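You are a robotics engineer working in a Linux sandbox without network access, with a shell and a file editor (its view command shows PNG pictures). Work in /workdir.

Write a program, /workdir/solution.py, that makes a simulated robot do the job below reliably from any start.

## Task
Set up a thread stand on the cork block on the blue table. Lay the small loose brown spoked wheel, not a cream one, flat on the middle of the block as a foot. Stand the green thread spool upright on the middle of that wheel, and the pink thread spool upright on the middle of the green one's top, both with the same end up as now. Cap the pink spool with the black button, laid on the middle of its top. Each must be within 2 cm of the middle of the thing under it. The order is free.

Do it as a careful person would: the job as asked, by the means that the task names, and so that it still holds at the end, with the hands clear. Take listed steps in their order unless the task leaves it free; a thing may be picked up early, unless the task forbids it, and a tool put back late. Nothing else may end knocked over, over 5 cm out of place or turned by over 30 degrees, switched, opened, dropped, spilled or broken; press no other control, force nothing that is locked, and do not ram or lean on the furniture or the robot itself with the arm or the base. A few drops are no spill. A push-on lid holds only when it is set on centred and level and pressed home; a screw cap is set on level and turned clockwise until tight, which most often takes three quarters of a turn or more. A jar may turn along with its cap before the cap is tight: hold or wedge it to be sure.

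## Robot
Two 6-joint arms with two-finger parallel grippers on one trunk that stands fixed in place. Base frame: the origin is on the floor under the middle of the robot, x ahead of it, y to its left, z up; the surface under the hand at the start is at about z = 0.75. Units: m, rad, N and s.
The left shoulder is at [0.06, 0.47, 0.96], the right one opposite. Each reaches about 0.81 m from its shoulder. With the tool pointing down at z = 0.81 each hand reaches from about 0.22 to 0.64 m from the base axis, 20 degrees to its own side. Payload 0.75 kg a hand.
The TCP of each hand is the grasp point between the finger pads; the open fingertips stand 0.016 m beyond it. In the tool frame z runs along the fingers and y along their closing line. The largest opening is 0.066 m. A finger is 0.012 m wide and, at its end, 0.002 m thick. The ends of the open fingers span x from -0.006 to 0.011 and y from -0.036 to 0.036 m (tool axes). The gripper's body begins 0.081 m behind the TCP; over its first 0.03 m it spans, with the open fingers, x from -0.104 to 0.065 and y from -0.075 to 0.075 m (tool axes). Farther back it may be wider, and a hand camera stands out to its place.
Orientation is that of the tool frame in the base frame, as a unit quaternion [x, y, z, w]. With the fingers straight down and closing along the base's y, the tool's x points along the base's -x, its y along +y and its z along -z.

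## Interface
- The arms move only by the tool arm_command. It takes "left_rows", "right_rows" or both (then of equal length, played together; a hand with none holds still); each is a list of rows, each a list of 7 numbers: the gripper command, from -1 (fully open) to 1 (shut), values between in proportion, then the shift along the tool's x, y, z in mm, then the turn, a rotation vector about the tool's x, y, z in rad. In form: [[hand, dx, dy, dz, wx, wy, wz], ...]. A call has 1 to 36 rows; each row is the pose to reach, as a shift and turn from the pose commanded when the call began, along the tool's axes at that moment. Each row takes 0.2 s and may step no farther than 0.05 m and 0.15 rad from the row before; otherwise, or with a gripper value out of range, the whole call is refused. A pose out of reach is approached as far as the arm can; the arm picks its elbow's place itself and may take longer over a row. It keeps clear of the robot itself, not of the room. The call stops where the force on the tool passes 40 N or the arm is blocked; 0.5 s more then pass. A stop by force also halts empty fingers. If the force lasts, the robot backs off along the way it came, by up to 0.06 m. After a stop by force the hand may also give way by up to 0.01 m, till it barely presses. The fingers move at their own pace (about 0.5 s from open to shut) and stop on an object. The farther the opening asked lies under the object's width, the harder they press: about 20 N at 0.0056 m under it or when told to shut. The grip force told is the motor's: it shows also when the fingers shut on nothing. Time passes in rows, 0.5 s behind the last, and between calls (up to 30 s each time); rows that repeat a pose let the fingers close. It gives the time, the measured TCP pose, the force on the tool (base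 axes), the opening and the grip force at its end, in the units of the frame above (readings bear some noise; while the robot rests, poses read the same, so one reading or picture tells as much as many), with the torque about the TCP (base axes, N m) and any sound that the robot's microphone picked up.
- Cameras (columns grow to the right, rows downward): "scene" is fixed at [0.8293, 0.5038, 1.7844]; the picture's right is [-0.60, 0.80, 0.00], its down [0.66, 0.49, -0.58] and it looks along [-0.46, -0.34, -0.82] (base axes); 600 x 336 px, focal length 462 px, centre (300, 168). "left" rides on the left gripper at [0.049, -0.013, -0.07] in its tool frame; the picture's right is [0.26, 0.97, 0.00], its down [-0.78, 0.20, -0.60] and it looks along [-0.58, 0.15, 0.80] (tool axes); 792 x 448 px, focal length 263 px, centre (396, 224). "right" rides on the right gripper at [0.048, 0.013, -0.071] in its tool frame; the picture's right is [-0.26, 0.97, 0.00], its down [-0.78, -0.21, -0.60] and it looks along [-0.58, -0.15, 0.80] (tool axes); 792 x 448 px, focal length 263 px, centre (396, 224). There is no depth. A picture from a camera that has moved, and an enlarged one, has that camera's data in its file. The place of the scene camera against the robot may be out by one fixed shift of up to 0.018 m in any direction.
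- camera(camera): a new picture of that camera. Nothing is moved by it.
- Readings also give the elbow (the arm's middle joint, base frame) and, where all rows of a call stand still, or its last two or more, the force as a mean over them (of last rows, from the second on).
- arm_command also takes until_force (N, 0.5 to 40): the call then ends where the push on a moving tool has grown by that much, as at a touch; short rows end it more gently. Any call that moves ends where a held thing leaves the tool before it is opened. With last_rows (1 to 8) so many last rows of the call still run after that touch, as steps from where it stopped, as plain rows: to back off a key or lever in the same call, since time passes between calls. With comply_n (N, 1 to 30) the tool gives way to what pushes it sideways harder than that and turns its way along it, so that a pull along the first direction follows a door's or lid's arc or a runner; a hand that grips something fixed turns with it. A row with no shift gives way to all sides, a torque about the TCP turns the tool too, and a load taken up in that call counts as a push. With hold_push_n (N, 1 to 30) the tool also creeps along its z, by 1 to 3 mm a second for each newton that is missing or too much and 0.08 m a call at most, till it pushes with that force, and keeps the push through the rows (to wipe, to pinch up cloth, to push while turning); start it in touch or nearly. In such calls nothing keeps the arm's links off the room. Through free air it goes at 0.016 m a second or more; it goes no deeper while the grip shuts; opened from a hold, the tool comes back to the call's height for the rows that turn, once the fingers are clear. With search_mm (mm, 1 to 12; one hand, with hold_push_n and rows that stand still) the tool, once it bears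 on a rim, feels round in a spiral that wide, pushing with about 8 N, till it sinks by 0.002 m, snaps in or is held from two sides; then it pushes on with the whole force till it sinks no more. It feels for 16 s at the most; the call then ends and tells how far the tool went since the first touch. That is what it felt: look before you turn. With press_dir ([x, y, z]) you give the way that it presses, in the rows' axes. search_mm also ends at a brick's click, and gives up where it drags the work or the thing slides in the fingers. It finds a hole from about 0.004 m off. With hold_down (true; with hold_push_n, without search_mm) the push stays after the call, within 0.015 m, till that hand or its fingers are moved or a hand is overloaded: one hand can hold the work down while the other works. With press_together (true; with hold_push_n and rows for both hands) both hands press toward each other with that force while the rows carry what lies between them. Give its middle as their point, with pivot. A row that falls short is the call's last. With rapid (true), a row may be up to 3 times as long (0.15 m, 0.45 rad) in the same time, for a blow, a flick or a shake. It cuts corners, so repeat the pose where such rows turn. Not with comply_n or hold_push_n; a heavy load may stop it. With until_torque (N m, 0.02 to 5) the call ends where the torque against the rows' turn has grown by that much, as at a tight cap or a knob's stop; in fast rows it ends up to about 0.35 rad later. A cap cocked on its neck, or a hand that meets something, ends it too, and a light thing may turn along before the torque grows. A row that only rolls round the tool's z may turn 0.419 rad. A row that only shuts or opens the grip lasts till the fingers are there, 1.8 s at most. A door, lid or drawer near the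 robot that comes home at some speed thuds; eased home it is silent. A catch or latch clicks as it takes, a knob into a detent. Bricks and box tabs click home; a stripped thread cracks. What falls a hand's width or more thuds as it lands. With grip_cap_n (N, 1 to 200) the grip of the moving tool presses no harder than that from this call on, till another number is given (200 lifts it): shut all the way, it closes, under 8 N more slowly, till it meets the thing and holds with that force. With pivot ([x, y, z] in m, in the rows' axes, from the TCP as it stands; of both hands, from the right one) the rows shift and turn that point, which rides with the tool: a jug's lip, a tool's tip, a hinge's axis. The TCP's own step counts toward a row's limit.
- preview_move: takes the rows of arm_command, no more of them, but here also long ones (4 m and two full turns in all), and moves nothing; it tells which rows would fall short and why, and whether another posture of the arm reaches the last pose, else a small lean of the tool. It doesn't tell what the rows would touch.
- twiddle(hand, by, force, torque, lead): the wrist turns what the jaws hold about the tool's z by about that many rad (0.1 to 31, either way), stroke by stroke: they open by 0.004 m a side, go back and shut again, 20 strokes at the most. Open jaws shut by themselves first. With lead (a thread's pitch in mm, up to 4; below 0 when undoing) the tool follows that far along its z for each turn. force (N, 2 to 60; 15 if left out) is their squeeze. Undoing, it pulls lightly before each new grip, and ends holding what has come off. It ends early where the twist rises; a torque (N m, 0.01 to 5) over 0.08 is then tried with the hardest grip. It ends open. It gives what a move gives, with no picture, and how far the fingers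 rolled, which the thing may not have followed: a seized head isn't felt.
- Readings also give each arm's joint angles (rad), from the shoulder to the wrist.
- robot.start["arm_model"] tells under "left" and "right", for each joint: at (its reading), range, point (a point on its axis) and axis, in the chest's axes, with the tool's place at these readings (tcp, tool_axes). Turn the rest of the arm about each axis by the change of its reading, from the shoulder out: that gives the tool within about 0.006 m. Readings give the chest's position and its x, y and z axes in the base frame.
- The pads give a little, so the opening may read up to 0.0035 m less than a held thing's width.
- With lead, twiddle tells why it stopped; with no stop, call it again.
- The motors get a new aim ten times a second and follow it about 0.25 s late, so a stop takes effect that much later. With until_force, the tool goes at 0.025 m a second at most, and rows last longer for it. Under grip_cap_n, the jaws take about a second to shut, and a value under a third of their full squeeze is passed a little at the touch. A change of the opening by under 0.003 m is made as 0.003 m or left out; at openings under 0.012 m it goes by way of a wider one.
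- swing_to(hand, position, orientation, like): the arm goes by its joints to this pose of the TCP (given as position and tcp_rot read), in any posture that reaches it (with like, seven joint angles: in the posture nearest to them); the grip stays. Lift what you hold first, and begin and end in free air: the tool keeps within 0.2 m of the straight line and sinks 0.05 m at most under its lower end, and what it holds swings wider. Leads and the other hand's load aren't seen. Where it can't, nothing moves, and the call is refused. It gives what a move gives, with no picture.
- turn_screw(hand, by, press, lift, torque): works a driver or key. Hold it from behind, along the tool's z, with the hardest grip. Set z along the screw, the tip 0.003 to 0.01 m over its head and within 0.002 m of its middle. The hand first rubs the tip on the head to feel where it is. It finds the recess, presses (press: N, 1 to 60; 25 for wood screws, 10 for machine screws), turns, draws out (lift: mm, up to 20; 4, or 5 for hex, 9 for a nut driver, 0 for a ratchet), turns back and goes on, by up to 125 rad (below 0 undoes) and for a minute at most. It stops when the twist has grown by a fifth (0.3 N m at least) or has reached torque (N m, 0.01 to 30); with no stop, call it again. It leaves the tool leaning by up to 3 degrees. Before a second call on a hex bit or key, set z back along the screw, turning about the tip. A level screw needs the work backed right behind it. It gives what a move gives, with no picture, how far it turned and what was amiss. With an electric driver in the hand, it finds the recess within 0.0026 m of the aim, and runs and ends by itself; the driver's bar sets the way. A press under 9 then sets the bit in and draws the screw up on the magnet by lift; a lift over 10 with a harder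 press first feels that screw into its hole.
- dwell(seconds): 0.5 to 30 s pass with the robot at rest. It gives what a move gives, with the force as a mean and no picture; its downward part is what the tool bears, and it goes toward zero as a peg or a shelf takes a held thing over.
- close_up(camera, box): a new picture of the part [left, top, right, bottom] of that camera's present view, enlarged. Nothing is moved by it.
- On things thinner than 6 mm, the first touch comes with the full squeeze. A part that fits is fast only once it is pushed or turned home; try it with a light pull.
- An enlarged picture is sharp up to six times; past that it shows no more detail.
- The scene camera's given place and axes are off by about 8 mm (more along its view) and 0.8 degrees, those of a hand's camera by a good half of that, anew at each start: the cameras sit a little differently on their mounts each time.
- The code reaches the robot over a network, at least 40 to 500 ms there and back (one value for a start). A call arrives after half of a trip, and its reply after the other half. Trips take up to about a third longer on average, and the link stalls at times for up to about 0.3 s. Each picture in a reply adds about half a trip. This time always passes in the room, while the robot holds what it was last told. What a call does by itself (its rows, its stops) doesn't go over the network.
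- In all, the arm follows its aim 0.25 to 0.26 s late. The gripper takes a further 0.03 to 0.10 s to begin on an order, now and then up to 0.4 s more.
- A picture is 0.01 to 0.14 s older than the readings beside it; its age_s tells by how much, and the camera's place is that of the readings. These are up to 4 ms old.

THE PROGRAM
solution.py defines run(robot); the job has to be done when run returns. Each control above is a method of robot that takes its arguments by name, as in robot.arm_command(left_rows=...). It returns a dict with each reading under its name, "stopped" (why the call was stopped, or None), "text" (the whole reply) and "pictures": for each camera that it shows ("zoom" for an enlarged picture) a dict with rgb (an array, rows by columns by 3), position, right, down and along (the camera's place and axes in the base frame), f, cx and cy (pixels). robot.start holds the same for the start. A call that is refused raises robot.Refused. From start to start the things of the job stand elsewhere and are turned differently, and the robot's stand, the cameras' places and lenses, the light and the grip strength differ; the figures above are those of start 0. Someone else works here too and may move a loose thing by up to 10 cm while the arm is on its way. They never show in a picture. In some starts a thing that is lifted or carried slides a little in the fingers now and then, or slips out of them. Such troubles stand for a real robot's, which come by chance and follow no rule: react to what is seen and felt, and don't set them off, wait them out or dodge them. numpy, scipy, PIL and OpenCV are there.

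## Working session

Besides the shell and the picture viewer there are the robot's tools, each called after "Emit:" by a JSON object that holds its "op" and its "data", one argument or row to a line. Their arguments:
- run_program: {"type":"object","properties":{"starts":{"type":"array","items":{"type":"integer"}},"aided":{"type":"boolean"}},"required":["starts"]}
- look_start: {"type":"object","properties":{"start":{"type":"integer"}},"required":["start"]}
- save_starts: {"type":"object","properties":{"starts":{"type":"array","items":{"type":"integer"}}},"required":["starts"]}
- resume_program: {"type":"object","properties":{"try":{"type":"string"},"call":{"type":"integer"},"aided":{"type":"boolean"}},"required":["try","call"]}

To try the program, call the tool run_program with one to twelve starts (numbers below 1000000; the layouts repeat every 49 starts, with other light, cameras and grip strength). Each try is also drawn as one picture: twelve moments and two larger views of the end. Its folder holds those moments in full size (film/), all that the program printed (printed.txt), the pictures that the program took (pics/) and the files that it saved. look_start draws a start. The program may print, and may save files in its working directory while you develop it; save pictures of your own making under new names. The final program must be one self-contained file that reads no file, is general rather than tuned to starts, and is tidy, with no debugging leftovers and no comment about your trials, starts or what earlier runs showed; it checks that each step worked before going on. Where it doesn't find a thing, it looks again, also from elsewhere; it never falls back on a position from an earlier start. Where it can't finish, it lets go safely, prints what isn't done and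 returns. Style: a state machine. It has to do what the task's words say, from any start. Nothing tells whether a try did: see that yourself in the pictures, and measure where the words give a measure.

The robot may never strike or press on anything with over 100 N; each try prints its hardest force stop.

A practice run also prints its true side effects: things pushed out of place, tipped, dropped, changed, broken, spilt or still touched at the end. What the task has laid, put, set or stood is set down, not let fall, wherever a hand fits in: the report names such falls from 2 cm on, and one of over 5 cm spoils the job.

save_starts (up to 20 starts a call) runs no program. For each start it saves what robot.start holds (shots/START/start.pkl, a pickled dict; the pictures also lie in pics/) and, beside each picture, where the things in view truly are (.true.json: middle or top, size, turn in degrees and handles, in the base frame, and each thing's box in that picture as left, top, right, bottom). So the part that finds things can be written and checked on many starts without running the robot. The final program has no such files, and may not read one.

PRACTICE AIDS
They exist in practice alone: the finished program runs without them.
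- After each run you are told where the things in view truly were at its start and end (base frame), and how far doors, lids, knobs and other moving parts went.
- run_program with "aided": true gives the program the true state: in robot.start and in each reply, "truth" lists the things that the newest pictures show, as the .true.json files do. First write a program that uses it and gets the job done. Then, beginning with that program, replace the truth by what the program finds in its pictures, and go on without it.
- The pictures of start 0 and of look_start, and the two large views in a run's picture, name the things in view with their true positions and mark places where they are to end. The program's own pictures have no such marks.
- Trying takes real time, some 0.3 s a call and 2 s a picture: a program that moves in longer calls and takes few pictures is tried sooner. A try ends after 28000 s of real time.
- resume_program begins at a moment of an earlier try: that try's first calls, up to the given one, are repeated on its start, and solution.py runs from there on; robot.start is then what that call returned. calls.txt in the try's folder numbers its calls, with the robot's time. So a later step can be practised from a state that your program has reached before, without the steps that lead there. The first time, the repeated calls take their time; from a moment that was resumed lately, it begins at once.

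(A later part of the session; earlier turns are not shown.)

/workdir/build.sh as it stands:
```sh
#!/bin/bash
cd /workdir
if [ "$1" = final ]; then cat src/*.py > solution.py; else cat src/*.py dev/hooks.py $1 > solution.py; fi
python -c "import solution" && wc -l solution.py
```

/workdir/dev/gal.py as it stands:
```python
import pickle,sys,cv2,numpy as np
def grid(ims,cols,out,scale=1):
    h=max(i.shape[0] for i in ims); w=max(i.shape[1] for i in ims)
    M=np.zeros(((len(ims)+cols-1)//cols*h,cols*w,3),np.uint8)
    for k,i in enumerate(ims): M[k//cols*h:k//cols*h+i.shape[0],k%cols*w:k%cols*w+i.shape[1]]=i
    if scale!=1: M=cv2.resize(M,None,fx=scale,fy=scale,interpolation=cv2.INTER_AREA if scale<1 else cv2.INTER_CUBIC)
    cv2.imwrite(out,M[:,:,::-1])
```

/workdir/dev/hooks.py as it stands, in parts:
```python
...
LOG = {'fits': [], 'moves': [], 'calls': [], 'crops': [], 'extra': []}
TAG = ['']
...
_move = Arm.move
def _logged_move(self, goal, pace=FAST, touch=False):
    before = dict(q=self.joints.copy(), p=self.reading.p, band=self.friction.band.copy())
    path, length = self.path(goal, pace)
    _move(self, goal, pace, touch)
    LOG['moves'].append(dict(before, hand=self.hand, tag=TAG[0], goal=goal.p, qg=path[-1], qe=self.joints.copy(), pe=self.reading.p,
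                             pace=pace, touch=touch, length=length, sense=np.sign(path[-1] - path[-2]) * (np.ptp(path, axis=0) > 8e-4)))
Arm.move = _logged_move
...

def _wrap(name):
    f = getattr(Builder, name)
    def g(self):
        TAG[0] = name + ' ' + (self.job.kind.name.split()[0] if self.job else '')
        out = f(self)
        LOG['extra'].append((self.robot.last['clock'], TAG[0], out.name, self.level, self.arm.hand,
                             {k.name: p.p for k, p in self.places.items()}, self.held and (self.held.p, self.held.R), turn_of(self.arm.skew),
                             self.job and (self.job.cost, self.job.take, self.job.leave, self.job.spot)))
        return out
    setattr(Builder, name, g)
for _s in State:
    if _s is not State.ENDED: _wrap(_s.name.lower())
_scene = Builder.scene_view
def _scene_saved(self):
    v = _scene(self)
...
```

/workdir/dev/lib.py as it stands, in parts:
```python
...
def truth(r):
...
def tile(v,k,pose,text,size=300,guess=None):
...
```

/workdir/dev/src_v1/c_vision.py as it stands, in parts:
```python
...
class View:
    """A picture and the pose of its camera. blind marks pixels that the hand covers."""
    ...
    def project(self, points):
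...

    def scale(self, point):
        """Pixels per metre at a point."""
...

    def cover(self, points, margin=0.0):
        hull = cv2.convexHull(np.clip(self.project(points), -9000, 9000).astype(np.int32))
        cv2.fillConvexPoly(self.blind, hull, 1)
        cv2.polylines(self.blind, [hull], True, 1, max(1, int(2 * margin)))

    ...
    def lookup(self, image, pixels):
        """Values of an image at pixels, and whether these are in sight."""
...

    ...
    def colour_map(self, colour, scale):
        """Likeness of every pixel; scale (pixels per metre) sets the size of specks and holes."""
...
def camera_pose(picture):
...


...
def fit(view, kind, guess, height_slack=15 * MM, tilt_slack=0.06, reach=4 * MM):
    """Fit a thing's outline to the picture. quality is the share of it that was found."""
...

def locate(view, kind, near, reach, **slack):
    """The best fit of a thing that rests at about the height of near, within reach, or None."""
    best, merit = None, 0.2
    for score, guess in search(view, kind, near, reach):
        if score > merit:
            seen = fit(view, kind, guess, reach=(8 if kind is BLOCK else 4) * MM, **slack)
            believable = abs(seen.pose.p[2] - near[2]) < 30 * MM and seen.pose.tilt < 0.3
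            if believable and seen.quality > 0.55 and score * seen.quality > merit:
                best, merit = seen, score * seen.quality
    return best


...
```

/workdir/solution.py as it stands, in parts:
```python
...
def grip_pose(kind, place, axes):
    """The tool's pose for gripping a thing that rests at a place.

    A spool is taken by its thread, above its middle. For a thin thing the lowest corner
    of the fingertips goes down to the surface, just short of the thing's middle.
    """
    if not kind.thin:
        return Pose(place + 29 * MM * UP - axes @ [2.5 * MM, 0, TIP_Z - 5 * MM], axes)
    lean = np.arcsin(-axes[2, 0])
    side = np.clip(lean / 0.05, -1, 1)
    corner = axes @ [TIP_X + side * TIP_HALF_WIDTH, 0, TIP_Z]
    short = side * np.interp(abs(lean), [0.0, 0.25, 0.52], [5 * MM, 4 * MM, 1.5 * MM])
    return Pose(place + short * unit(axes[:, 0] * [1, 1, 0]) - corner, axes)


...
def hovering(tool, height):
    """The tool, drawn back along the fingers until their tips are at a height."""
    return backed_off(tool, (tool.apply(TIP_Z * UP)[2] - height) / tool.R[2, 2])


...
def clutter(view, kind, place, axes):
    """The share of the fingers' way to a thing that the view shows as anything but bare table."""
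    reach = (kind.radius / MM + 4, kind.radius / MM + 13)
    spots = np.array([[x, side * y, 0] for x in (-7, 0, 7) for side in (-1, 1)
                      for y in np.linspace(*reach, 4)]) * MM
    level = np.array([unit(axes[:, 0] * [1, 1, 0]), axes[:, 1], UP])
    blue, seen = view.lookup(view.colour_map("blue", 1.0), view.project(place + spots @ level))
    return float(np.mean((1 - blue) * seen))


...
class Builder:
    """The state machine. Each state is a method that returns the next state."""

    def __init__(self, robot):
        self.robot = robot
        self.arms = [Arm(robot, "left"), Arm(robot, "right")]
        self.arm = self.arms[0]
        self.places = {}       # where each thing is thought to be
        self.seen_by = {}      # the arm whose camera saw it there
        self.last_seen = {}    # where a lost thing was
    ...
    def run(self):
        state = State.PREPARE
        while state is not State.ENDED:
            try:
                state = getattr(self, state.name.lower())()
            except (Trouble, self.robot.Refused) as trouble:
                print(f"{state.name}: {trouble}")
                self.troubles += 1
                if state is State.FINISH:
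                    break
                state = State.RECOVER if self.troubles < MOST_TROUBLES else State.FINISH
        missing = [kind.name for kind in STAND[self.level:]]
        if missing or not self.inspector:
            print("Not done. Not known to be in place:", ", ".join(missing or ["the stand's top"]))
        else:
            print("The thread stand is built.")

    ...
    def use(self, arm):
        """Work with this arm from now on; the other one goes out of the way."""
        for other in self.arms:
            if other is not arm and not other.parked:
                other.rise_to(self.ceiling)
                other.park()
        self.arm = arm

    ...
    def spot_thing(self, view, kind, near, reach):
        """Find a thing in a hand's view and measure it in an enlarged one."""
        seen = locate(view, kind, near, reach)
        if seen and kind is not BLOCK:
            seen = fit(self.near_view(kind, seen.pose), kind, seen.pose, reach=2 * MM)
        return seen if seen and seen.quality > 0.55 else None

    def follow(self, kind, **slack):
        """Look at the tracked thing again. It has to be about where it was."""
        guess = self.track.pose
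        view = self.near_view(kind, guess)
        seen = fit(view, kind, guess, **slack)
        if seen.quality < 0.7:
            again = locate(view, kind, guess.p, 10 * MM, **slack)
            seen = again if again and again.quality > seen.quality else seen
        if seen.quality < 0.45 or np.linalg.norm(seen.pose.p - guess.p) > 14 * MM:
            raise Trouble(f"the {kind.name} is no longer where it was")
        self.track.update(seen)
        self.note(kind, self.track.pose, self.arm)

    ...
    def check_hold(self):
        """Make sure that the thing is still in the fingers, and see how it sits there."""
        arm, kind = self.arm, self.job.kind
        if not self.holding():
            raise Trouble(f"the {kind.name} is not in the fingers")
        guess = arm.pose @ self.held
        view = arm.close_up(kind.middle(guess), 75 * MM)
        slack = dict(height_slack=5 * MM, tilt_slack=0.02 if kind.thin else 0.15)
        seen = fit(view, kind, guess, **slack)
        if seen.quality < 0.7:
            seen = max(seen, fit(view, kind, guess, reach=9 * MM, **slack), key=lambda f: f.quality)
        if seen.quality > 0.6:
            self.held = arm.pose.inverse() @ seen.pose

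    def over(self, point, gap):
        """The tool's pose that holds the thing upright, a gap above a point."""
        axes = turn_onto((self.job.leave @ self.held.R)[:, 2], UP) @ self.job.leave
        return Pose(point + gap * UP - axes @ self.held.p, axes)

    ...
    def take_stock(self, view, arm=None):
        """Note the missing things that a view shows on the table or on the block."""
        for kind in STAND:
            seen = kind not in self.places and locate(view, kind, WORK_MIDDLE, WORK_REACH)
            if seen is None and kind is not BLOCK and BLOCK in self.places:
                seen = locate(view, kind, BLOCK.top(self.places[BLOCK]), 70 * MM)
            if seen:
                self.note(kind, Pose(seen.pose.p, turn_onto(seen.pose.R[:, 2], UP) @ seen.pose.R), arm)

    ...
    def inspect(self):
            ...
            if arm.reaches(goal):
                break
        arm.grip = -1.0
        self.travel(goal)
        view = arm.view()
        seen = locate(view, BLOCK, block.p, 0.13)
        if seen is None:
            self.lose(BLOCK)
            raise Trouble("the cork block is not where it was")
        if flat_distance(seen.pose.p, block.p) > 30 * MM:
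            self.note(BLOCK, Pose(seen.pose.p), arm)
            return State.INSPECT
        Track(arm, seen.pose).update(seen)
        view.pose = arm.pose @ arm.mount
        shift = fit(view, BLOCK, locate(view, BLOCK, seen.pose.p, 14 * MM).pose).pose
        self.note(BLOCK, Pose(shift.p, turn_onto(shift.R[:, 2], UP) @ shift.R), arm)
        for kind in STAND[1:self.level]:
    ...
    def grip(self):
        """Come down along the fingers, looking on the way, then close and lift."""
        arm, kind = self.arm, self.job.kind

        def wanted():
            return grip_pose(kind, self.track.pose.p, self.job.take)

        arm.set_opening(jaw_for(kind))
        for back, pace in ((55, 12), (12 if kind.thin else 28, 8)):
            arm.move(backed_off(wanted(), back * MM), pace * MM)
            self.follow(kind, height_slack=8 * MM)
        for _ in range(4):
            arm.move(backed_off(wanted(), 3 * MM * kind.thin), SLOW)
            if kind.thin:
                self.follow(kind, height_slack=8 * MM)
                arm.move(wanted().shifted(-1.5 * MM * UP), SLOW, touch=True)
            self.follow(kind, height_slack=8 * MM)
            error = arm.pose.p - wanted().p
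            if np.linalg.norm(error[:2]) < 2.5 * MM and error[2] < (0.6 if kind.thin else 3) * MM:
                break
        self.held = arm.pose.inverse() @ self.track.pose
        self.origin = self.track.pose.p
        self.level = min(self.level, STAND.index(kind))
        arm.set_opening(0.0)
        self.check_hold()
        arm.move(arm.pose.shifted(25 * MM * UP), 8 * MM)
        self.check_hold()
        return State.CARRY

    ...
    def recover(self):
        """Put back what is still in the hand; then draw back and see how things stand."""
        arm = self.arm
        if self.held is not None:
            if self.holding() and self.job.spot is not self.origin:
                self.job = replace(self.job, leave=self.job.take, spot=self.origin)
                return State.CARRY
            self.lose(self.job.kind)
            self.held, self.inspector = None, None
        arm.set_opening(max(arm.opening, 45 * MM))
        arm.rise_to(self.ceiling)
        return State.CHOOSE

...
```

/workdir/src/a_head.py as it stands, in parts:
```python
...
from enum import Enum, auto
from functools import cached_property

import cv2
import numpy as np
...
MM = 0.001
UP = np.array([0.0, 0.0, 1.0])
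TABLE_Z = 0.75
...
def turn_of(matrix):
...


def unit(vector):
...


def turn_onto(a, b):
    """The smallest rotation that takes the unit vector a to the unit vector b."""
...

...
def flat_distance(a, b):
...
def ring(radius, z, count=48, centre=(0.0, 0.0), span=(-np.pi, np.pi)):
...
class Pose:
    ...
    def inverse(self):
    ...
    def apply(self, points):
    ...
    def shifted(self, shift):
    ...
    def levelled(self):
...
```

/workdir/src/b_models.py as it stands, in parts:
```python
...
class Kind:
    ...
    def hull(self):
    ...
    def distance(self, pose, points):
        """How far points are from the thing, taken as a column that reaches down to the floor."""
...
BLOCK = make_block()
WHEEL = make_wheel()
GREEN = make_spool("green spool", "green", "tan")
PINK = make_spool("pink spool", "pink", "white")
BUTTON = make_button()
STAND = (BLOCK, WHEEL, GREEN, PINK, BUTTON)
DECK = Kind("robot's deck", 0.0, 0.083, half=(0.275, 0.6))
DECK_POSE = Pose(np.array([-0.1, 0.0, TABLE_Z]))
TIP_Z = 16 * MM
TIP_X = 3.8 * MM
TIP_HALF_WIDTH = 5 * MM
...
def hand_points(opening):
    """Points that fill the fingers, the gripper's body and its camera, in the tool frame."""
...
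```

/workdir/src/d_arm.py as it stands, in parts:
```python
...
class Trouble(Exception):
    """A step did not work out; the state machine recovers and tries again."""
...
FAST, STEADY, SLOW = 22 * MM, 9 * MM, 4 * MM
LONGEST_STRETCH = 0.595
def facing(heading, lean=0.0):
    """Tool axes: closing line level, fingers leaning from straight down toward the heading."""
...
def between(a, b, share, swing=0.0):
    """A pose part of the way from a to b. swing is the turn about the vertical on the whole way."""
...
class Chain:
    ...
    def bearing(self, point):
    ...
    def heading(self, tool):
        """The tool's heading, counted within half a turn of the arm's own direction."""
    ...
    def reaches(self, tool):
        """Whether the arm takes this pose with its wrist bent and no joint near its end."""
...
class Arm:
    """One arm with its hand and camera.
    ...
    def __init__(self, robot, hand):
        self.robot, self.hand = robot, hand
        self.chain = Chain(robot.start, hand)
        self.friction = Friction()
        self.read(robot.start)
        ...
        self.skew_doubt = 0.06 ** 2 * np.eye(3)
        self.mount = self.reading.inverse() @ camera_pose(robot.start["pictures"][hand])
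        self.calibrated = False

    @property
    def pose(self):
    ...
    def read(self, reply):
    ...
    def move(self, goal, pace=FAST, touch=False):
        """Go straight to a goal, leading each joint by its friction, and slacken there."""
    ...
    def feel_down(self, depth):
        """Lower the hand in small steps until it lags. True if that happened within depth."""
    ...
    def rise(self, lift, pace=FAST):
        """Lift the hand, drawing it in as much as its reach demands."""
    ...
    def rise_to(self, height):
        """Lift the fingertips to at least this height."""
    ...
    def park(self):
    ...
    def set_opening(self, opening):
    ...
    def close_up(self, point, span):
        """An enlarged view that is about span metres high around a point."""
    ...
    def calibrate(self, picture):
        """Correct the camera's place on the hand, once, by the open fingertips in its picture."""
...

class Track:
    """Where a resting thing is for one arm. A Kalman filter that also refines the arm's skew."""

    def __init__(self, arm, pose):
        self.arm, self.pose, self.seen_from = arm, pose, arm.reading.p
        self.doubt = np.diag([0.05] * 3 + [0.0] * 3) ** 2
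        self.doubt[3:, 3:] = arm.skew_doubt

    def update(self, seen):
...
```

```bash
cd /workdir && cat > src/e_plan.py <<'EOF'


# ----------------------------------------------------------------------------- what is known

OFF_CENTRE = {WHEEL: 12 * MM, GREEN: 10 * MM, PINK: 10 * MM, BUTTON: 15 * MM}


@dataclass(eq=False)
class Thing:
    """What is known of one part of the stand. Its pose is None while it is missing or held."""
    upright: Kind
    below: "Thing"                  # what it belongs on
    kind: Kind                      # its model, as it rests now
    pose: Pose = None
    rests_on: "Thing" = None        # None for the table
    seen_by: Arm = None             # None for the scene camera
    lost_at: np.ndarray = None
    sought: bool = False            # a whole search for it has failed
    misses: list = field(default_factory=list)  # places where a close look did not show it

    @property
    def name(self):
        return self.upright.name

    @property
    def top(self):
        return self.kind.top(self.pose)

    @property
    def stacked(self):
        """Whether it was last known upright on what it belongs on, and that likewise."""
        return self.below is None or (self.rests_on is self.below and self.kind is self.upright
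                                      and self.below.stacked)

    @property
    def in_place(self):
        if self.pose is None or self.below is None:
            return self.pose is not None
        return (self.stacked and self.below.in_place
                and flat_distance(self.pose.p, self.below.top) < OFF_CENTRE[self.upright])

    def misses_at(self, place):
        return sum(flat_distance(miss, place) < 30 * MM for miss in self.misses)

    def lose(self):
        if self.pose is not None:
            self.lost_at, self.pose = self.pose.p, None


class Layout:
    """The things of the job, in the order of the stand."""

    def __init__(self):
        self.things = []
        for kind in STAND:
            self.things.append(Thing(kind, self.things[-1] if self.things else None, kind))
        self.block, self.wheel, self.green, self.pink, self.button = self.things
        self.floor = TABLE_Z

    @property
    def known(self):
        return [thing for thing in self.things if thing.pose is not None]

    @property
    def level(self):
        return sum(thing.in_place for thing in self.things)

    def poses(self, built_to=None):
        """The known poses, or what they will be once the stand is built up to a thing."""
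        poses = {thing: thing.pose for thing in self.known}
        for thing in self.things[self.level:self.things.index(built_to) + 1] if built_to else []:
            poses[thing] = Pose(thing.below.upright.top(poses[thing.below]))
        return poses

    def stand_height(self, thing):
        """The height of a thing's underside in the stand."""
        return self.floor + sum(kind.height for kind in STAND[:STAND.index(thing.upright)])

    def settle(self, thing, kind, pose, view, arm):
        """Note a thing that a view shows, on the support that suits its seen height best."""
        options = [(self.floor, None)]
        options += [(other.top[2], other) for other in self.known
                    if other is not thing and kind is not BLOCK]
        best = None
        for height, support in options:
            moved = view.slide(kind, pose, height)
            if support is None:
                misfit = any(other.kind.distance(other.pose, moved.p) < -3 * MM
                             for _, other in options[1:])
            else:
                misfit = support.kind.distance(support.pose, moved.p - support.kind.height * UP) > 0
            error = abs(height - pose.p[2]) + 50 * MM * misfit
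            if best is None or error < best[0]:
                best = error, moved, support
        thing.kind, thing.pose, thing.rests_on, thing.seen_by = kind, best[1], best[2], arm
        thing.sought = False

    def take_stock(self, view, arm=None):
        """Note the missing things that a view shows on the table or on the block."""
        for thing in self.things:
            if thing.pose is not None:
                continue
            ruled_out = [miss for miss in thing.misses if thing.misses_at(miss) > 2]
            regions = [(np.append(WORK_MIDDLE, self.floor), WORK_REACH)]
            if self.block.pose is not None:
                regions.append((self.block.top, 70 * MM))
            for middle, reach in regions:
                seen = locate(view, thing.upright, middle, reach, ruled_out)
                if seen:
                    self.settle(thing, thing.upright, seen.pose, view, arm)
                    break


# ----------------------------------------------------------------------------- planning

WORK_MIDDLE, WORK_REACH = np.array([0.44, 0.05]), (0.28, 0.55)
CEILING = TABLE_Z + 0.16  # fingertips at this height clear the finished stand
LEANS = np.radians([0, 8, 15, 21, 27, 33, 38, -10, -20])
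SWIVELS = np.radians(np.arange(-120, 121, 15))


def jaw_for(kind):
    return 2 * kind.radius + 14 * MM


def grip_pose(kind, place, axes):
    """The tool's pose for gripping a thing that rests at a place.

    A spool is taken by its thread, above its middle. For a thin thing the lowest corner
    of the fingertips goes down to the surface, just short of the thing's middle.
    """
    if not kind.thin:
        return Pose(place + 29 * MM * UP - axes @ [2.5 * MM, 0, TIP_Z - 5 * MM], axes)
    lean = np.arcsin(-axes[2, 0])
    side = np.clip(lean / 0.05, -1, 1)
    corner = axes @ [TIP_X + side * TIP_HALF_WIDTH, 0, TIP_Z]
    short = side * np.interp(abs(lean), [0.0, 0.14, 0.26, 0.52], [5.0, 3.5, 2.3, 1.2]) * MM
    return Pose(place + short * unit(axes[:, 0] * [1, 1, 0]) - corner, axes)


def backed_off(tool, distance):
    return tool.shifted(-distance * tool.R[:, 2])


def hovering(tool, height=CEILING):
    """The tool, drawn back along the fingers until their tips are at a height."""
    return backed_off(tool, (tool.apply(TIP_Z * UP)[2] - height) / tool.R[2, 2])


def obstacles_for(arm, poses, but=None):
    """(model, pose, how well that pose is known) of all that an arm must keep clear of."""
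    return [(DECK, DECK_POSE, 8 * MM)] + [
        (thing.kind, pose, (3 if thing.seen_by is arm else 6) * MM)
        for thing, pose in poses.items() if thing is not but]


def clearance(points, obstacles):
    return min((kind.distance(pose, points).min() - doubt for kind, pose, doubt in obstacles),
               default=1.0)


def lookouts(arm, point, obstacles, height=CEILING):
    """Tool poses from which the camera sees a point aslant, those with a free view first."""
    taller = [(kind, pose, doubt) for kind, pose, doubt in obstacles
              if kind.top(pose)[2] > point[2] + 2 * MM and kind.distance(pose, point) > 0]
    found = []
    for swivel in np.radians([0, 35, -35, 70, -70]):
        for lean in (0.3, 0.42, 0.54, 0.66, 0.15):
            axes = facing(arm.chain.bearing(point) + swivel, lean)
            tool = hovering(Pose(point + 8 * MM * axes[:, 0], axes), height)
            if arm.chain.reaches(tool):
                sight = np.linspace(point, (tool @ arm.mount).p, 30)
                found.append((clearance(sight, taller) < 10 * MM, tool))
                break
    return [tool for _, tool in sorted(found, key=lambda entry: entry[0])]


def clutter(view, kind, place, axes):
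    """The share of the fingers' way to a thing that the view shows as anything but bare table."""
    reach = (kind.radius / MM + 4, kind.radius / MM + 13)
    spots = np.array([[x, side * y, 0] for x in (-7, 0, 7) for side in (-1, 1)
                      for y in np.linspace(*reach, 4)]) * MM
    level = np.array([unit(axes[:, 0] * [1, 1, 0]), axes[:, 1], UP])
    blue, seen = view.lookup(view.colour_map("blue", 1.0), view.project(place + spots @ level))
    return float(np.mean((1 - blue) * seen))


def best_stance(arm, kind, place, lean, obstacles, view=None):
    """The (cost, tool axes) at this lean that are least awkward, in reach and clear; or None."""
    hand = hand_points(jaw_for(kind))
    hand = np.vstack([hand - back * MM * UP for back in (0, 30, 70, 110)])
    near = [(other, pose, doubt) for other, pose, doubt in obstacles
            if other.top(pose)[2] > place[2] + MM and other.distance(pose, place) < 0.2]
    options = []
    for swivel in SWIVELS:
        tool = grip_pose(kind, place, facing(arm.chain.bearing(place) + swivel, lean))
        stretch = arm.chain.stretch(tool)
        room = clearance(tool.apply(hand), near) if stretch < LONGEST_STRETCH - 3 * MM else -1.0
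        if room > 0:
            cost = (0.5 * swivel ** 2 + (max(0.0, stretch - 0.53) / 0.035) ** 2
                    + (max(0.0, 12 * MM - room) / (5 * MM)) ** 2)
            options.append((cost + (20 * clutter(view, kind, place, tool.R) if view else 0), tool))
    for cost, tool in sorted(options, key=lambda option: option[0]):
        above_it = (tool, tool.shifted(30 * MM * UP), hovering(tool))
        if all(map(arm.chain.reaches, above_it)):
            return cost, tool.R
    return None


@dataclass(frozen=True, eq=False)
class Job:
    """One thing's move, with the tool's axes for taking and for leaving it.

    It goes onto the middle of another thing, or to a spot on that thing or on the table.
    """
    cost: float
    thing: Thing
    arm: Arm
    take: np.ndarray
    leave: np.ndarray
    onto: Thing
    spot: np.ndarray = None


class Planner:
    """Chooses which thing moves next, where to, and with which hand and stance."""

    def __init__(self, arms, layout):
        self.arms, self.layout = arms, layout
        self.arm = arms[0]   # the arm at work, which is preferred
        self.table = None    # the scene camera's view, which shows the free spots
        self.closely = {}    # a thing's latest view from the hand, which shows what lies by it

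    def plan(self, thing, poses, spot=None):
        """The best job that puts a thing in its place, or on a spot of the table; or None."""
        kind, onto = thing.kind, thing.below if spot is None else None
        target = onto.upright.top(poses[onto]) if onto else spot
        view = self.closely.get(thing) if thing.rests_on is None else None
        jobs = []
        for arm in self.arms:
            obstacles = obstacles_for(arm, poses, thing)
            for lean in LEANS:
                take = best_stance(arm, kind, poses[thing].p, lean, obstacles, view)
                leave = take and best_stance(arm, kind, target, lean, obstacles)
                if leave:
                    awkward = (lean / 0.22 if kind.thin else (lean - 0.15) / 0.3) ** 2
                    cost = take[0] + leave[0] + awkward + (arm is not self.arm)
                    jobs.append(Job(cost, thing, arm, take[1], leave[1], onto, spot))
        return min(jobs, key=lambda job: job.cost, default=None)

    def free_spots(self, thing):
        """Bare spots of the table, the roomy ones near the thing first."""
        others = {other: pose for other, pose in self.layout.poses().items() if other is not thing}
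        bare = self.table.colour_map("blue", 1.0)
        surroundings = np.vstack([ring(r * MM, 0, 12) for r in (10, 25, 40)])
        spots = []
        for x in np.arange(0.27, 0.53, 0.035):
            for y in np.arange(-0.3, 0.4, 0.035):
                spot = np.array([x, y, self.layout.floor])
                blue, seen = self.table.lookup(bare, self.table.project(spot + surroundings))
                room = min(other.kind.distance(pose, spot) for other, pose in others.items())
                if np.mean(blue * seen) > 0.93 and room > 45 * MM:
                    spots.append((flat_distance(spot, thing.pose.p) - 3 * min(room, 0.11), spot))
        return [spot for _, spot in sorted(spots, key=lambda entry: entry[0])]

    def plan_aside(self, thing):
        """A job that moves a thing to a free spot from which it can later go onto the stand."""
        future = self.layout.poses(thing.below)
        for spot in self.free_spots(thing)[:30:2]:
            job = self.plan(thing, self.layout.poses(), spot)
            if job and self.plan(thing, {**future, thing: Pose(spot)}):
                return job
        return None

    def next_job(self):
        """The thing to move next and its job, which is None if no hand can do it."""
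        layout = self.layout
        due, poses = layout.things[layout.level], layout.poses()
        strays = [thing for thing in layout.known if thing.rests_on and not thing.in_place]
        thing = max(strays, key=lambda stray: stray.top[2], default=due)
        if thing.pose is None:
            raise Trouble(f"the {thing.name} is nowhere to be seen")
        direct = thing is due and len(strays) < 2 and thing.rests_on in (None, layout.block)
        job = direct and self.plan(thing, poses) or self.plan_aside(thing)
        if job is None and thing.seen_by and layout.level > 2:
            job = self.plan_aside(due.below)
        elif thing is layout.pink and layout.button.pose is not None and direct:
            if not self.plan(layout.button, layout.poses(layout.pink)):
                job = self.plan_aside(layout.button) or job
        return job.thing if job else thing, job
EOF
cat > src/f_task.py <<'EOF'


# ----------------------------------------------------------------------------- the job

class State(Enum):
    PREPARE = auto()
    CHOOSE = auto()
    FIND = auto()
    INSPECT = auto()
    SIGHT = auto()
    GRIP = auto()
    CARRY = auto()
    SET_DOWN = auto()
    RELEASE = auto()
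    RECOVER = auto()
    FINISH = auto()
    ENDED = auto()


MOST_TROUBLES = 20
MOST_STEPS = 400


class Builder:
    """The state machine. Each state is a method that returns the next state."""

    def __init__(self, robot):
        self.robot = robot
        self.arms = [Arm(robot, "left"), Arm(robot, "right")]
        self.layout = Layout()
        self.planner = Planner(self.arms, self.layout)
        self.scene_pose = camera_pose(robot.start["pictures"]["scene"])
        self.disturbed = False  # the stand may have changed since it was inspected
        self.thing = None       # the thing to move next
        self.sighted = None     # the thing that the working hand is looking at
        self.job = None
        self.way_back = None    # the job that puts the held thing back
        self.track = None
        self.held = None        # the held thing's pose in the tool frame
        self.troubles = 0

    @property
    def arm(self):
        return self.planner.arm

    def run(self):
        state, steps = State.PREPARE, 0
        while state is not State.ENDED:
            steps += 1
            if steps > MOST_STEPS and self.held is None:
                state = State.FINISH
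            try:
                state = getattr(self, state.name.lower())()
            except (Trouble, self.robot.Refused) as trouble:
                print(f"{state.name}: {trouble}")
                self.troubles += 1
                if state is State.FINISH:
                    break
                state = State.RECOVER if self.troubles < MOST_TROUBLES else State.FINISH
        undone = [thing.name for thing in self.layout.things[1:] if not thing.in_place]
        if undone:
            print("Not done. Not in place:", ", ".join(undone))
        elif self.disturbed:
            print("Everything was set down, but the last look at the stand failed.")
        else:
            print("The thread stand is built.")

    # ---- moving and looking

    def use(self, arm):
        """Work with this arm from now on; the other one goes out of the way."""
        for other in self.arms:
            if other is not arm and not other.parked:
                other.rise_to(CEILING)
                other.park()
                self.sighted = None
        self.planner.arm = arm

    def look_at(self, point, choice=0, height=CEILING):
        """A view of a point from one of several sides, by the arm at work if that can."""
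        for arm in sorted(self.arms, key=lambda arm: arm is not self.arm):
            poses = lookouts(arm, point, obstacles_for(arm, self.layout.poses()), height)
            if poses:
                self.use(arm)
                self.sighted, arm.grip = None, -1.0
                arm.rise_to(CEILING)
                arm.move(poses[choice % len(poses)])
                return arm.view()
        raise Trouble(f"neither hand can look at {np.round(point, 2)}")

    def scene_view(self):
        """The scene camera's picture with the arms parked, put together from enlarged ones."""
        self.use(self.arm)
        self.sighted = None
        self.arm.rise_to(CEILING)
        self.arm.park()
        height, width = np.array(self.robot.start["pictures"]["scene"]["rgb"].shape[:2]) / 3
        boxes = [[[i * width, j * height, (i + 1) * width, (j + 1) * height] for i in range(3)]
                 for j in range(3)]
        tiles = [[self.robot.close_up(camera="scene", box=box)["pictures"]["zoom"] for box in row]
                 for row in boxes]
        rgb = np.vstack([np.hstack([tile["rgb"] for tile in row]) for row in tiles])
        self.planner.table = View({**tiles[0][0], "rgb": rgb}, self.scene_pose)
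        return self.planner.table

    def near_view(self, kind, pose):
        """The hand's view of a thing, with what the hand holds blanked out."""
        arm = self.arm
        view = arm.view() if kind is BLOCK else arm.close_up(kind.middle(pose), 75 * MM)
        if self.held is not None:
            load = arm.pose @ self.held
            view.cover(load.apply(self.thing.kind.hull), 1 * MM * view.scale(load.p))
        return view

    def spot_thing(self, view, kind, near, reach):
        """Find a thing in a hand's view and measure it in an enlarged one."""
        seen = locate(view, kind, near, reach)
        seen = seen and fit(self.near_view(kind, seen.pose), kind, seen.pose, reach=2 * MM)
        return seen if seen and seen.quality > 0.55 else None

    def follow(self, kind, **slack):
        """Look at the tracked thing again. It has to be about where it was."""
        guess = self.track.pose
        view = self.near_view(kind, guess)
        seen = fit(view, kind, guess, **slack)
        if seen.quality < 0.7:
            again = locate(view, kind, guess.p, 10 * MM, **slack)
            seen = again if again and again.quality > seen.quality else seen
        if seen.quality < 0.45 or np.linalg.norm(seen.pose.p - guess.p) > 14 * MM:
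            raise Trouble(f"the {kind.name} is no longer where it was")
        self.track.update(seen)

    def holding(self):
        width = 2 * self.thing.kind.radius
        return self.arm.grip > 0.9 and width - 8 * MM < self.arm.opening < width + 3 * MM

    def check_hold(self):
        """Make sure that the thing is still in the fingers, and see how it sits there."""
        arm, kind = self.arm, self.thing.kind
        if not self.holding():
            raise Trouble(f"the {kind.name} is not in the fingers")
        guess = arm.pose @ self.held
        view = arm.close_up(kind.middle(guess), 75 * MM)
        slack = dict(height_slack=5 * MM, tilt_slack=0.02 if kind.thin else 0.15)
        seen = fit(view, kind, guess, **slack)
        if seen.quality < 0.7:
            seen = max(seen, fit(view, kind, guess, reach=9 * MM, **slack), key=lambda f: f.quality)
        if seen.quality > 0.6:
            self.held = arm.pose.inverse() @ seen.pose

    def over(self, point, gap):
        """The tool's pose that holds the thing upright, a gap above a point."""
        axes = turn_onto((self.job.leave @ self.held.R)[:, 2], UP) @ self.job.leave
        return Pose(point + gap * UP - axes @ self.held.p, axes)

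    def measure_block(self, choice):
        """Look at the block, and bring all that is known into line with that look."""
        layout, block = self.layout, self.layout.block
        for _ in range(3):
            view = self.look_at(block.top, choice)
            seen = locate(view, BLOCK, block.pose.p, 0.13)
            if seen is None:
                block.lose()
                raise Trouble("the cork block is not where it was")
            seen = replace(seen, pose=self.arm.straighten(view, seen))
            shift = seen.pose.p - block.pose.p
            scene_error = block.seen_by is None and np.linalg.norm(shift) < 45 * MM
            for thing in layout.known:
                along = thing.rests_on or scene_error and thing.seen_by is None
                thing.pose = thing.pose.shifted(shift if along else shift * UP)
            if scene_error:
                self.planner.table.pose = self.scene_pose = self.scene_pose.shifted(shift)
            block.pose, block.seen_by, layout.floor = seen.pose, self.arm, seen.pose.p[2]
            if np.linalg.norm(shift) < 45 * MM:
                break
        return view

    def stand_top(self, view):
        """The highest thing that a view shows at its own height in the stand, and its pose."""
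        layout = self.layout
        for thing in reversed(layout.things[1:]):
            if thing.below.stacked and (thing.pose is None or thing.rests_on):
                base = np.append(layout.block.top[:2], layout.stand_height(thing))
                seen = self.spot_thing(view, thing.upright, base, 34 * MM)
                if seen and abs(seen.pose.p[2] - base[2]) < 11 * MM and seen.pose.tilt < 0.2:
                    return thing, view.slide(thing.upright, seen.pose, base[2])
        return layout.block, layout.block.pose

    # ---- the states

    def prepare(self):
        for arm in self.arms:
            arm.rise_to(1.0)
            arm.park()
        self.layout.take_stock(self.scene_view())
        return State.CHOOSE

    def choose(self):
        """Decide what comes next: a look at something, or a grip."""
        layout = self.layout
        if self.disturbed and layout.block.pose is not None:
            return State.INSPECT
        if any(thing.pose is None and not thing.sought for thing in layout.things):
            return State.FIND
        if layout.level == len(STAND):
            return State.FINISH
        self.thing, self.job = self.planner.next_job()
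        if self.job:
            self.use(self.job.arm)
            if layout.block.seen_by is not self.arm:
                return State.INSPECT
        if self.sighted is not self.thing:
            return State.SIGHT
        if self.job is None:
            raise Trouble(f"neither hand can take the {self.thing.name}")
        return State.GRIP

    def find(self):
        """Look for a missing thing: where it was lost, with the scene camera, and all around."""
        layout = self.layout
        thing = next(thing for thing in layout.things if thing.pose is None and not thing.sought)

        def views():
            for choice in range(2 * (thing.lost_at is not None)):
                point = np.append(thing.lost_at[:2], layout.floor)
                yield self.look_at(point, choice + self.troubles, CEILING + 40 * MM), self.arm
            yield self.scene_view(), None
            x, y = WORK_MIDDLE if layout.block.pose is None else layout.block.top[:2]
            for across, ahead in product((0.15, -0.15), (0.24, 0.38, 0.52)):
                point = np.array([ahead, np.clip(y + across, -0.28, 0.36), layout.floor])
                self.use(self.arms[int(point[1] < 0)])
                yield self.look_at(point, self.troubles, CEILING + 40 * MM), self.arm

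        for view, arm in views():
            layout.take_stock(view, arm)
            if thing.pose is not None:
                return State.CHOOSE
        thing.sought, thing.misses = True, []
        return State.CHOOSE

    def inspect(self):
        """Look at the stand: how much of it is there, and how well is it centred?"""
        layout = self.layout
        expected = max(i for i, thing in enumerate(layout.things) if thing.stacked)
        for choice in range(2):
            view = self.measure_block(choice)
            top, pose = self.stand_top(view)
            level = layout.things.index(top)
            if level >= expected:
                break
        for thing in layout.things[level + 1:]:
            if thing.stacked:
                thing.lose()
        for thing in reversed(layout.things[1:level + 1]):
            if thing is not top:
                guess = thing.pose or Pose(np.append(pose.p[:2], layout.stand_height(thing)))
                seen = fit(view, thing.upright, guess, height_slack=2 * MM, tilt_slack=0.02)
                clear = seen.quality > 0.7 and not thing.upright.thin
                pose = view.slide(thing.upright, seen.pose, guess.p[2]) if clear else guess
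            thing.kind, thing.pose, thing.rests_on = thing.upright, pose, thing.below
            thing.seen_by = self.arm
            view.cover(pose.apply(thing.kind.hull), 2)
        if self.disturbed and level:
            print("Off the middle:", ", ".join(
                f"{thing.name} {flat_distance(thing.pose.p, thing.below.top) / MM:.1f} mm"
                for thing in layout.things[1:level + 1]))
        layout.take_stock(view, self.arm)
        self.disturbed = False
        return State.CHOOSE

    def sight(self):
        """Look closely at the thing to be moved, and at its neighbours."""
        layout, thing = self.layout, self.thing
        expected = thing.pose.p
        view = self.look_at(expected, thing.misses_at(expected))
        seen = self.spot_thing(view, thing.kind, expected, 0.14)
        if seen is None:
            thing.misses.append(expected)
            thing.lose()
            raise Trouble(f"the {thing.name} is not where it was")
        if flat_distance(seen.pose.p, expected) > 35 * MM:
            layout.settle(thing, thing.kind, seen.pose, view, self.arm)
            return State.CHOOSE
        self.track = Track(self.arm, self.arm.straighten(view, seen))
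        layout.settle(thing, thing.kind, self.track.pose, view, self.arm)
        for other in layout.known[1:]:
            near = flat_distance(other.pose.p, expected) < 0.13
            if other is not thing and other.rests_on is None and near:
                seen = locate(view, other.kind, other.pose.p, 35 * MM)
                if seen:
                    layout.settle(other, other.kind, seen.pose, view, self.arm)
        view.cover(self.track.pose.apply(thing.kind.hull))
        self.planner.closely, self.sighted = {thing: view}, thing
        return State.CHOOSE

    def grip(self):
        """Come down along the fingers, looking on the way, then close and lift."""
        arm, job, thing, kind = self.arm, self.job, self.thing, self.thing.kind

        def wanted():
            return grip_pose(kind, self.track.pose.p, job.take)

        self.sighted, self.planner.closely = None, {}
        arm.move(hovering(wanted()))
        arm.set_opening(jaw_for(kind))
        for back, pace in ((60 * MM, FAST), ((14 if kind.thin else 28) * MM, STEADY)):
            arm.move(backed_off(wanted(), back), pace)
            self.follow(kind, height_slack=8 * MM)
        for _ in range(4):
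            arm.move(backed_off(wanted(), 4 * MM * kind.thin), SLOW)
            self.follow(kind, height_slack=8 * MM)
            touching = False
            if kind.thin:
                goal = wanted().shifted(-2.5 * MM * UP)
                arm.move(goal, SLOW, touch=True)
                touching = arm.pose.p[2] > goal.p[2] + 1.5 * MM
                self.follow(kind, height_slack=8 * MM)
            error = arm.pose.p - wanted().p
            ahead, across = error @ unit(job.take[:, 0] * [1, 1, 0]), error @ job.take[:, 1]
            low = error[2] < (3 if not kind.thin else 1.2 if touching else 0.5) * MM
            if abs(ahead) < 2 * MM and abs(across) < 4 * MM and low:
                break
        self.held = arm.pose.inverse() @ self.track.pose
        steady = thing.rests_on in (None, self.layout.block)
        self.way_back = job if not steady else replace(
            job, leave=job.take, onto=thing.rests_on, spot=self.track.pose.p)
        self.disturbed |= thing.rests_on is not None
        thing.pose = thing.rests_on = None
        arm.set_opening(0.0)
        self.check_hold()
        arm.rise(20 * MM, STEADY)
        self.check_hold()
        return State.CARRY

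    def carry(self):
        """Lift the thing until it and the hand clear all that is on the way, and take it over."""
        arm, job = self.arm, self.job
        target = job.onto.top if job.spot is None else job.spot
        shape = np.vstack([hand_points(arm.opening), self.held.apply(self.thing.kind.hull[::4])])
        obstacles = obstacles_for(arm, self.layout.poses())
        base = (arm.pose @ self.held).p[2]
        for height in np.arange(max(target[2] + 24 * MM, TABLE_Z + 45 * MM), CEILING, 5 * MM):
            start = arm.pose.shifted(max(height - base, 0) * UP)
            end = self.over(target, height - target[2])
            swing = arm.chain.heading(end) - arm.chain.heading(start)
            swept = [between(start, end, s, swing).apply(shape) for s in np.linspace(0, 1, 25)]
            if clearance(np.vstack(swept), obstacles) > 14 * MM:
                break
        arm.rise(height - base)
        arm.move(end)
        self.check_hold()
        return State.SET_DOWN

    def set_down(self):
        """Lower the thing onto the middle of its support by sight, or onto a spot by touch."""
        arm, job, kind = self.arm, self.job, self.thing.kind
        if job.spot is not None:
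            for gap in (20 * MM, 9 * MM):
                arm.move(self.over(job.spot, gap), STEADY)
            if not arm.feel_down(40 * MM):
                raise Trouble("nothing is felt under the hand")
            return State.RELEASE
        support = job.onto.kind
        self.track = Track(arm, job.onto.pose, 4 * MM)

        def top():
            return support.top(self.track.pose)

        for gap in (19 * MM, 10 * MM, 4.5 * MM):
            arm.move(self.over(top(), gap), STEADY if gap > 15 * MM else SLOW)
            self.check_hold()
            self.follow(support, height_slack=4 * MM, tilt_slack=0.03)
        rest = 0.5 * MM if kind.thin else -0.3 * MM
        for _ in range(3):
            arm.move(self.over(top(), rest), SLOW, touch=True)
            if (arm.pose @ self.held).p[2] - top()[2] < rest + 1.2 * MM:
                break
        return State.RELEASE

    def release(self):
        arm, thing, onto = self.arm, self.thing, self.job.onto
        pose = (arm.pose @ self.held).levelled()
        height = onto.top[2] if onto else self.layout.floor
        thing.pose = pose.shifted((height - pose.p[2]) * UP)
        thing.rests_on, thing.seen_by = onto, arm
        self.held = None
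        self.disturbed |= onto is not None
        arm.set_opening(2 * thing.kind.radius + 20 * MM)
        arm.move(backed_off(arm.pose, 45 * MM), STEADY)
        return State.CHOOSE

    def recover(self):
        """Put back what is still in the hand; then draw back and see how things stand."""
        arm = self.arm
        if self.held is not None:
            if self.holding() and self.job is not self.way_back:
                self.job = self.way_back
                return State.CARRY
            self.let_go()
        arm.set_opening(max(arm.opening, 45 * MM))
        arm.rise_to(CEILING)
        self.disturbed, self.sighted = True, None
        for thing in self.layout.things:
            thing.sought = False
        return State.CHOOSE

    def let_go(self):
        """Give up the held thing: if it is still in the fingers, it is set down right here."""
        if self.holding():
            self.arm.feel_down(self.arm.pose.p[2] - TABLE_Z)
        self.thing.lost_at = (self.arm.pose @ self.held).p
        self.held, self.disturbed = None, True
        self.arm.set_opening(45 * MM)

    def finish(self):
        if self.held is not None:
            self.let_go()
        self.arm.rise_to(CEILING)
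        self.arm.park()
        return State.ENDED


def run(robot):
    Builder(robot).run()
EOF
python - <<'EOF'
p='/workdir/src/a_head.py'; s=open(p).read()
s=s.replace("from functools import cached_property\n","from functools import cached_property\nfrom itertools import product\n")
open(p,'w').write(s)
p='/workdir/src/c_vision.py'; s=open(p).read()
s=s.replace('''    def cover(self, points''','''    def slide(self, kind, pose, height):
        """A seen thing's pose, levelled and moved along the line of sight to a known height."""
        sight = kind.top(pose) - self.pose.p
        top = self.pose.p + sight * (height + kind.height - self.pose.p[2]) / sight[2]
        return Pose(top - kind.height * UP, pose.levelled().R)

    def cover(self, points''')
s=s.replace('''def locate(view, kind, near, reach, **slack):''','''def locate(view, kind, near, reach, ruled_out=(), **slack):''')
s=s.replace('''        if score > merit:
''','''        if score > merit and all(flat_distance(guess.p, place) > 30 * MM for place in ruled_out):
''')
open(p,'w').write('\n\n'+s.lstrip('\n'))
p='/workdir/src/d_arm.py'; s=open(p).read()
s=s.replace('''        self.calibrated = False
''','''        self.calibrated = False
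        self.calibrate(robot.start["pictures"][hand])
''')
s=s.replace('''class Track:
''','''@@
class Track:
''').replace('''

@@
''','''    def straighten(self, view, seen):
        """Refine the skew by a thing that rests level. Corrects the view; returns the thing's pose."""
        track = Track(self, seen.pose, 50 * MM)
        track.update(seen)
        view.pose = self.pose @ self.mount
        return track.pose


''').replace("True\n    def straighten","True\n\n    def straighten")
s=s.replace('''    def __init__(self, arm, pose):
        self.arm, self.pose, self.seen_from = arm, pose, arm.reading.p
        self.doubt = np.diag([0.05] * 3 + [0.0] * 3) ** 2''','''    def __init__(self, arm, pose, doubt):
        self.arm, self.pose, self.seen_from = arm, pose, arm.reading.p
        self.doubt = np.diag([doubt] * 3 + [0.0] * 3) ** 2''')
open(p,'w').write('\n\n'+s.lstrip('\n'))
p='/workdir/src/f_task.py'; s=open(p).read()
s=s.replace("self.track = Track(self.arm, self.arm.straighten(view, seen))","self.track = Track(self.arm, self.arm.straighten(view, seen), 5 * MM)")
open(p,'w').write(s)
EOF
sed -n '/def calibrate/,/def update/p' src/d_arm.py
```

```text
    def calibrate(self, picture):
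        """Correct the camera's place on the hand, once, by the open fingertips in its picture."""
        if not self.calibrated and self.opening > FULL_OPENING - 2 * MM:
            tips = fit_fingertips(View(picture, self.mount), self.opening)
            if tips.quality > 0.6:
                self.mount, self.calibrated = tips.pose.inverse() @ self.mount, True

    def straighten(self, view, seen):
        """Refine the skew by a thing that rests level. Corrects the view; returns the thing's pose."""
        track = Track(self, seen.pose, 50 * MM)
        track.update(seen)
        view.pose = self.pose @ self.mount
        return track.pose


class Track:
    """Where a resting thing is for one arm. A Kalman filter that also refines the arm's skew."""

    def __init__(self, arm, pose, doubt):
        self.arm, self.pose, self.seen_from = arm, pose, arm.reading.p
        self.doubt = np.diag([doubt] * 3 + [0.0] * 3) ** 2
        self.doubt[3:, 3:] = arm.skew_doubt

    def update(self, seen):
```

```bash
cd /workdir && python - <<'EOF'
p='src/f_task.py'; s=open(p).read()
s=s.replace("            if layout.block.seen_by is not self.arm:\n","            if self.job.onto and layout.block.seen_by is not self.arm:\n")
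s=s.replace("np.arange(max(target[2] + 24 * MM, TABLE_Z + 45 * MM), CEILING, 5 * MM)","max(target[2] + 24 * MM, TABLE_Z + 45 * MM) + np.arange(0, 100, 5) * MM")
open(p,'w').write(s)
p='src/e_plan.py'; s=open(p).read()
s=s.replace("(0.3, 0.42, 0.54, 0.66, 0.15)","(0.3, 0.42, 0.54, 0.66, 0.15, 0.0)")
open(p,'w').write(s)
p='dev/hooks.py'; s=open(p).read()
a=s.index('def _wrap(name)'); b=s.index('for _s in State')
s=s[:a]+'''def _wrap(name):
    f = getattr(Builder, name)
    def g(self):
        TAG[0] = name + ' ' + (self.thing.name.split()[0] if self.thing else '')
        out = 'TROUBLE'
        try:
            res = f(self); out = res.name
            return res
        finally:
            LOG['extra'].append((self.robot.last['clock'], TAG[0], out, self.layout.level, self.arm.hand,
                             {t.name: (t.pose.p, t.rests_on and t.rests_on.name, t.kind.name) for t in self.layout.known}, self.held and (self.held.p, self.held.R), turn_of(self.arm.skew),
                             self.job and (self.job.cost, self.job.take, self.job.leave, self.job.spot, self.job.thing.name)))
    setattr(Builder, name, g)
'''+s[b:]
s=s.replace('''    _move(self, goal, pace, touch)
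''','''    _move(self, goal, pace, touch)
    before['reach'] = flat_distance(self.reading.apply(self.chain.wrist / 2), self.chain.shoulder)
''')
open(p,'w').write(s)
EOF
cat > dev/st.py <<'EOF'
from lib import *
import re
np.set_printoptions(precision=1,suppress=True,linewidth=200)
a,b=(float(sys.argv[2]),float(sys.argv[3])) if len(sys.argv)>3 else (0,1e9)
for run in sys.argv[1].split(','):
    L=load(run); print(run); last={}
    for t,tag,nxt,lv,h,pl,held,skew,job in L['extra']:
        ch=' '.join('%s%s%s%s'%(k[:5],np.round(v[0]*1000).astype(int).tolist(),'@'+v[1][:5] if v[1] else '','~' if v[2]!=k else '') for k,v in pl.items() if k not in last or np.abs(last[k][0]-v[0]).max()>0.004)+''.join(' -'+k[:5] for k in last if k not in pl)
        last=pl
        if a<=t<=b and (not tag.startswith('choose') or nxt in('GRIP','TROUBLE')):
            print(' %4.0f %-14s>%-8s L%d %s'%(t,tag,nxt,lv,h[0]),'held %s'%(held[0]*1000) if held else '','job %s %.1f l%.0f/%.0f %s'%(job[4][:5],job[0],np.degrees(np.arcsin(-job[1][2,0])),np.degrees(np.arcsin(-job[2][2,0])),'' if job[3] is None else job[3]*1000) if job and nxt=='GRIP' else '',ch)
EOF
cat > dev/t4.py <<'EOF'
from lib import *
for s in range(int(sys.argv[1]),int(sys.argv[2])):
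    st=pickle.load(open(f'/workdir/shots/{s}/start.pkl','rb'))
    T=truth(json.load(open(glob.glob(f'/workdir/shots/{s}/pics/*scene.true.json')[0])))
    class R: start=st
    arms=[Arm(R,'left'),Arm(R,'right')]; lay=Layout(); pl=Planner(arms,lay)
    pl.table=View(st['pictures']['scene'],camera_pose(st['pictures']['scene']))
    for t in lay.things: t.pose=T[t.kind]
    out=''; t0=time.time()
    for _ in range(8):
        if lay.level==5: break
        thing,job=pl.next_job()
        if job is None: out+=' NONE '+thing.name; break
        pl.arm=job.arm
        lk=len(lookouts(job.arm,thing.pose.p,obstacles_for(job.arm,lay.poses()))),len(lookouts(job.arm,lay.block.top,obstacles_for(job.arm,lay.poses())))
        out+=' | %s %s c%.1f l%.0f%s%s'%(thing.name[:5],job.arm.hand[0],job.cost,np.degrees(np.arcsin(-job.take[2,0])),' ASIDE' if job.spot is not None else '',' NOLOOK' if min(lk)==0 else '')
        thing.pose=Pose(job.onto.top if job.spot is None else job.spot); thing.rests_on=job.onto
    print(s,'%.1fs'%(time.time()-t0),out)
EOF
./build.sh && cd dev && python t4.py 0 40
```

```text
1659 solution.py
0 2.3s  | brown l c1.1 l-10 | green l c0.0 l8 | pink  l c0.0 l8 | black l c2.4 l15
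1 2.3s  | brown l c0.0 l-0 | green l c0.0 l8 | pink  l c0.0 l8 | black l c2.6 l15
2 1.6s  | brown l c2.6 l15 | green l c0.3 l8 | pink  l c1.7 l27 | black l c4.6 l21
3 1.5s  | brown r c3.0 l15 | green r c0.5 l21 | pink  r c0.8 l21 | black r c2.7 l15
4 2.7s  | brown l c2.9 l15 | green l c0.8 l21 | pink  l c1.0 l21 | black l c5.1 l27
5 2.5s  | brown r c5.7 l21 | green l c3.8 l33 | pink  r c2.7 l27 | black r c5.1 l21
6 2.3s  | brown r c3.5 l15 | green r c0.3 l15 | pink  r c0.5 l15 | black r c2.0 l15
7 2.2s  | brown l c1.3 l-10 | green l c0.0 l8 | pink  l c0.0 l8 | black l c1.9 l15
8 1.6s  | brown l c5.3 l21 | green l c1.8 l27 | pink  l c2.1 l27 | black r c9.4 l33
9 2.5s  | brown l c2.6 l8 | green l c0.1 l8 | pink  l c2.1 l-0 | black r c1.4 l8
10 2.1s  | brown l c6.5 l15 | green l c0.1 l8 | pink  l c0.1 l15 | black l c5.5 l21
11 1.9s  | brown l c0.0 l-0 | green l c1.1 l15 | pink  l c0.0 l8 | black l c1.3 l8
12 4.1s  | brown l c0.0 l-0 | green l c0.3 l8 | black l c6.3 l-10 ASIDE | pink  l c1.7 l8 | black l c0.6 l8
13 1.7s  | brown l c5.8 l15 | green l c0.7 l21 | pink  l c0.9 l21 | black r c11.7 l38
14 1.9s  | brown r c2.8 l8 | green l c2.3 l21 | pink  r c1.6 l15 | black r c2.0 l15
15 2.0s  | brown r c1.7 l8 | green l c5.3 l33 | pink  r c1.1 l15 | black r c1.3 l8
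16 2.0s  | brown r c4.6 l15 | green r c1.2 l21 | pink  r c1.3 l27 | black r c4.1 l21
17 2.0s  | brown r c4.0 l15 | green r c1.9 l27 | pink  r c0.4 l15 | black r c1.9 l15
18 1.9s  | brown l c4.0 l15 | green l c0.0 l8 | pink  l c0.2 l15 | black l c8.4 l33
19 1.4s  | brown l c5.2 l21 | green l c2.1 l27 | pink  r c3.3 l33 | black r c6.3 l27
20 2.2s  | brown r c2.6 l8 | green l c2.5 l27 | pink  r c1.1 l15 | black r c1.0 l8
21 2.1s  | brown r c1.1 l-0 | green r c1.1 l15 | pink  r c0.0 l8 | black r c0.4 l-0
22 1.8s  | brown l c0.1 l-0 | green l c0.0 l8 | pink  l c0.0 l8 | black l c1.9 l15
23 1.5s  | brown l c9.2 l33 | green l c3.8 l33 | pink  r c3.3 l33 | black r c7.0 l27
24 2.1s  | brown l c2.0 l8 | green l c0.0 l8 | pink  l c0.0 l8 | black l c2.5 l15
25 1.7s  | brown l c4.3 l21 | green l c1.5 l27 | pink  r c2.9 l27 | black r c5.3 l21
26 2.1s  | brown r c1.0 l-0 | green r c0.6 l21 | pink  r c0.0 l8 | black r c0.1 l-0
27 1.7s  | brown l c2.1 l8 | green l c1.2 l-0 | pink  l c0.0 l8 | black l c0.5 l8
28 1.7s  | brown r c2.7 l8 | green r c0.1 l15 | pink  r c0.0 l8 | black r c6.1 l-20
29 2.3s  | brown l c0.5 l-0 | green l c0.0 l8 | pink  l c0.0 l8 | black l c1.5 l8
30 1.4s  | brown l c2.8 l15 | green l c0.0 l8 | pink  l c1.4 l27 | black r c12.3 l33
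31 1.7s  | brown r c3.1 l8 | green r c0.2 l15 | pink  r c0.0 l8 | black r c0.0 l-0
32 2.2s  | brown l c1.1 l8 | green l c0.1 l15 | pink  l c0.1 l15 | black l c4.0 l21
33 1.7s  | brown r c6.5 l21 | green l c1.0 l8 | pink  r c3.4 l33 | black r c6.5 l27
34 1.8s  | brown r c4.1 l8 | green r c0.1 l15 | pink  r c0.0 l8 | black r c0.0 l-0
35 1.4s  | brown l c0.0 l-0 | green l c0.0 l8 | pink  l c1.5 l27 | black l c3.3 l15
36 1.6s  | brown l c0.6 l-10 | green l c0.0 l8 | pink  l c0.4 l15 | black l c4.9 l21
37 1.6s  | brown r c4.4 l15 | green l c3.5 l33 | pink  r c1.9 l21 | black r c3.4 l21
38 1.7s  | brown l c2.1 l8 | green l c0.1 l15 | pink  l c1.7 l27 | black r c6.4 l21
39 1.8s  | brown l c0.2 l-0 | green l c0.0 l8 | pink  l c1.0 l15 | black l c9.2 l33
```

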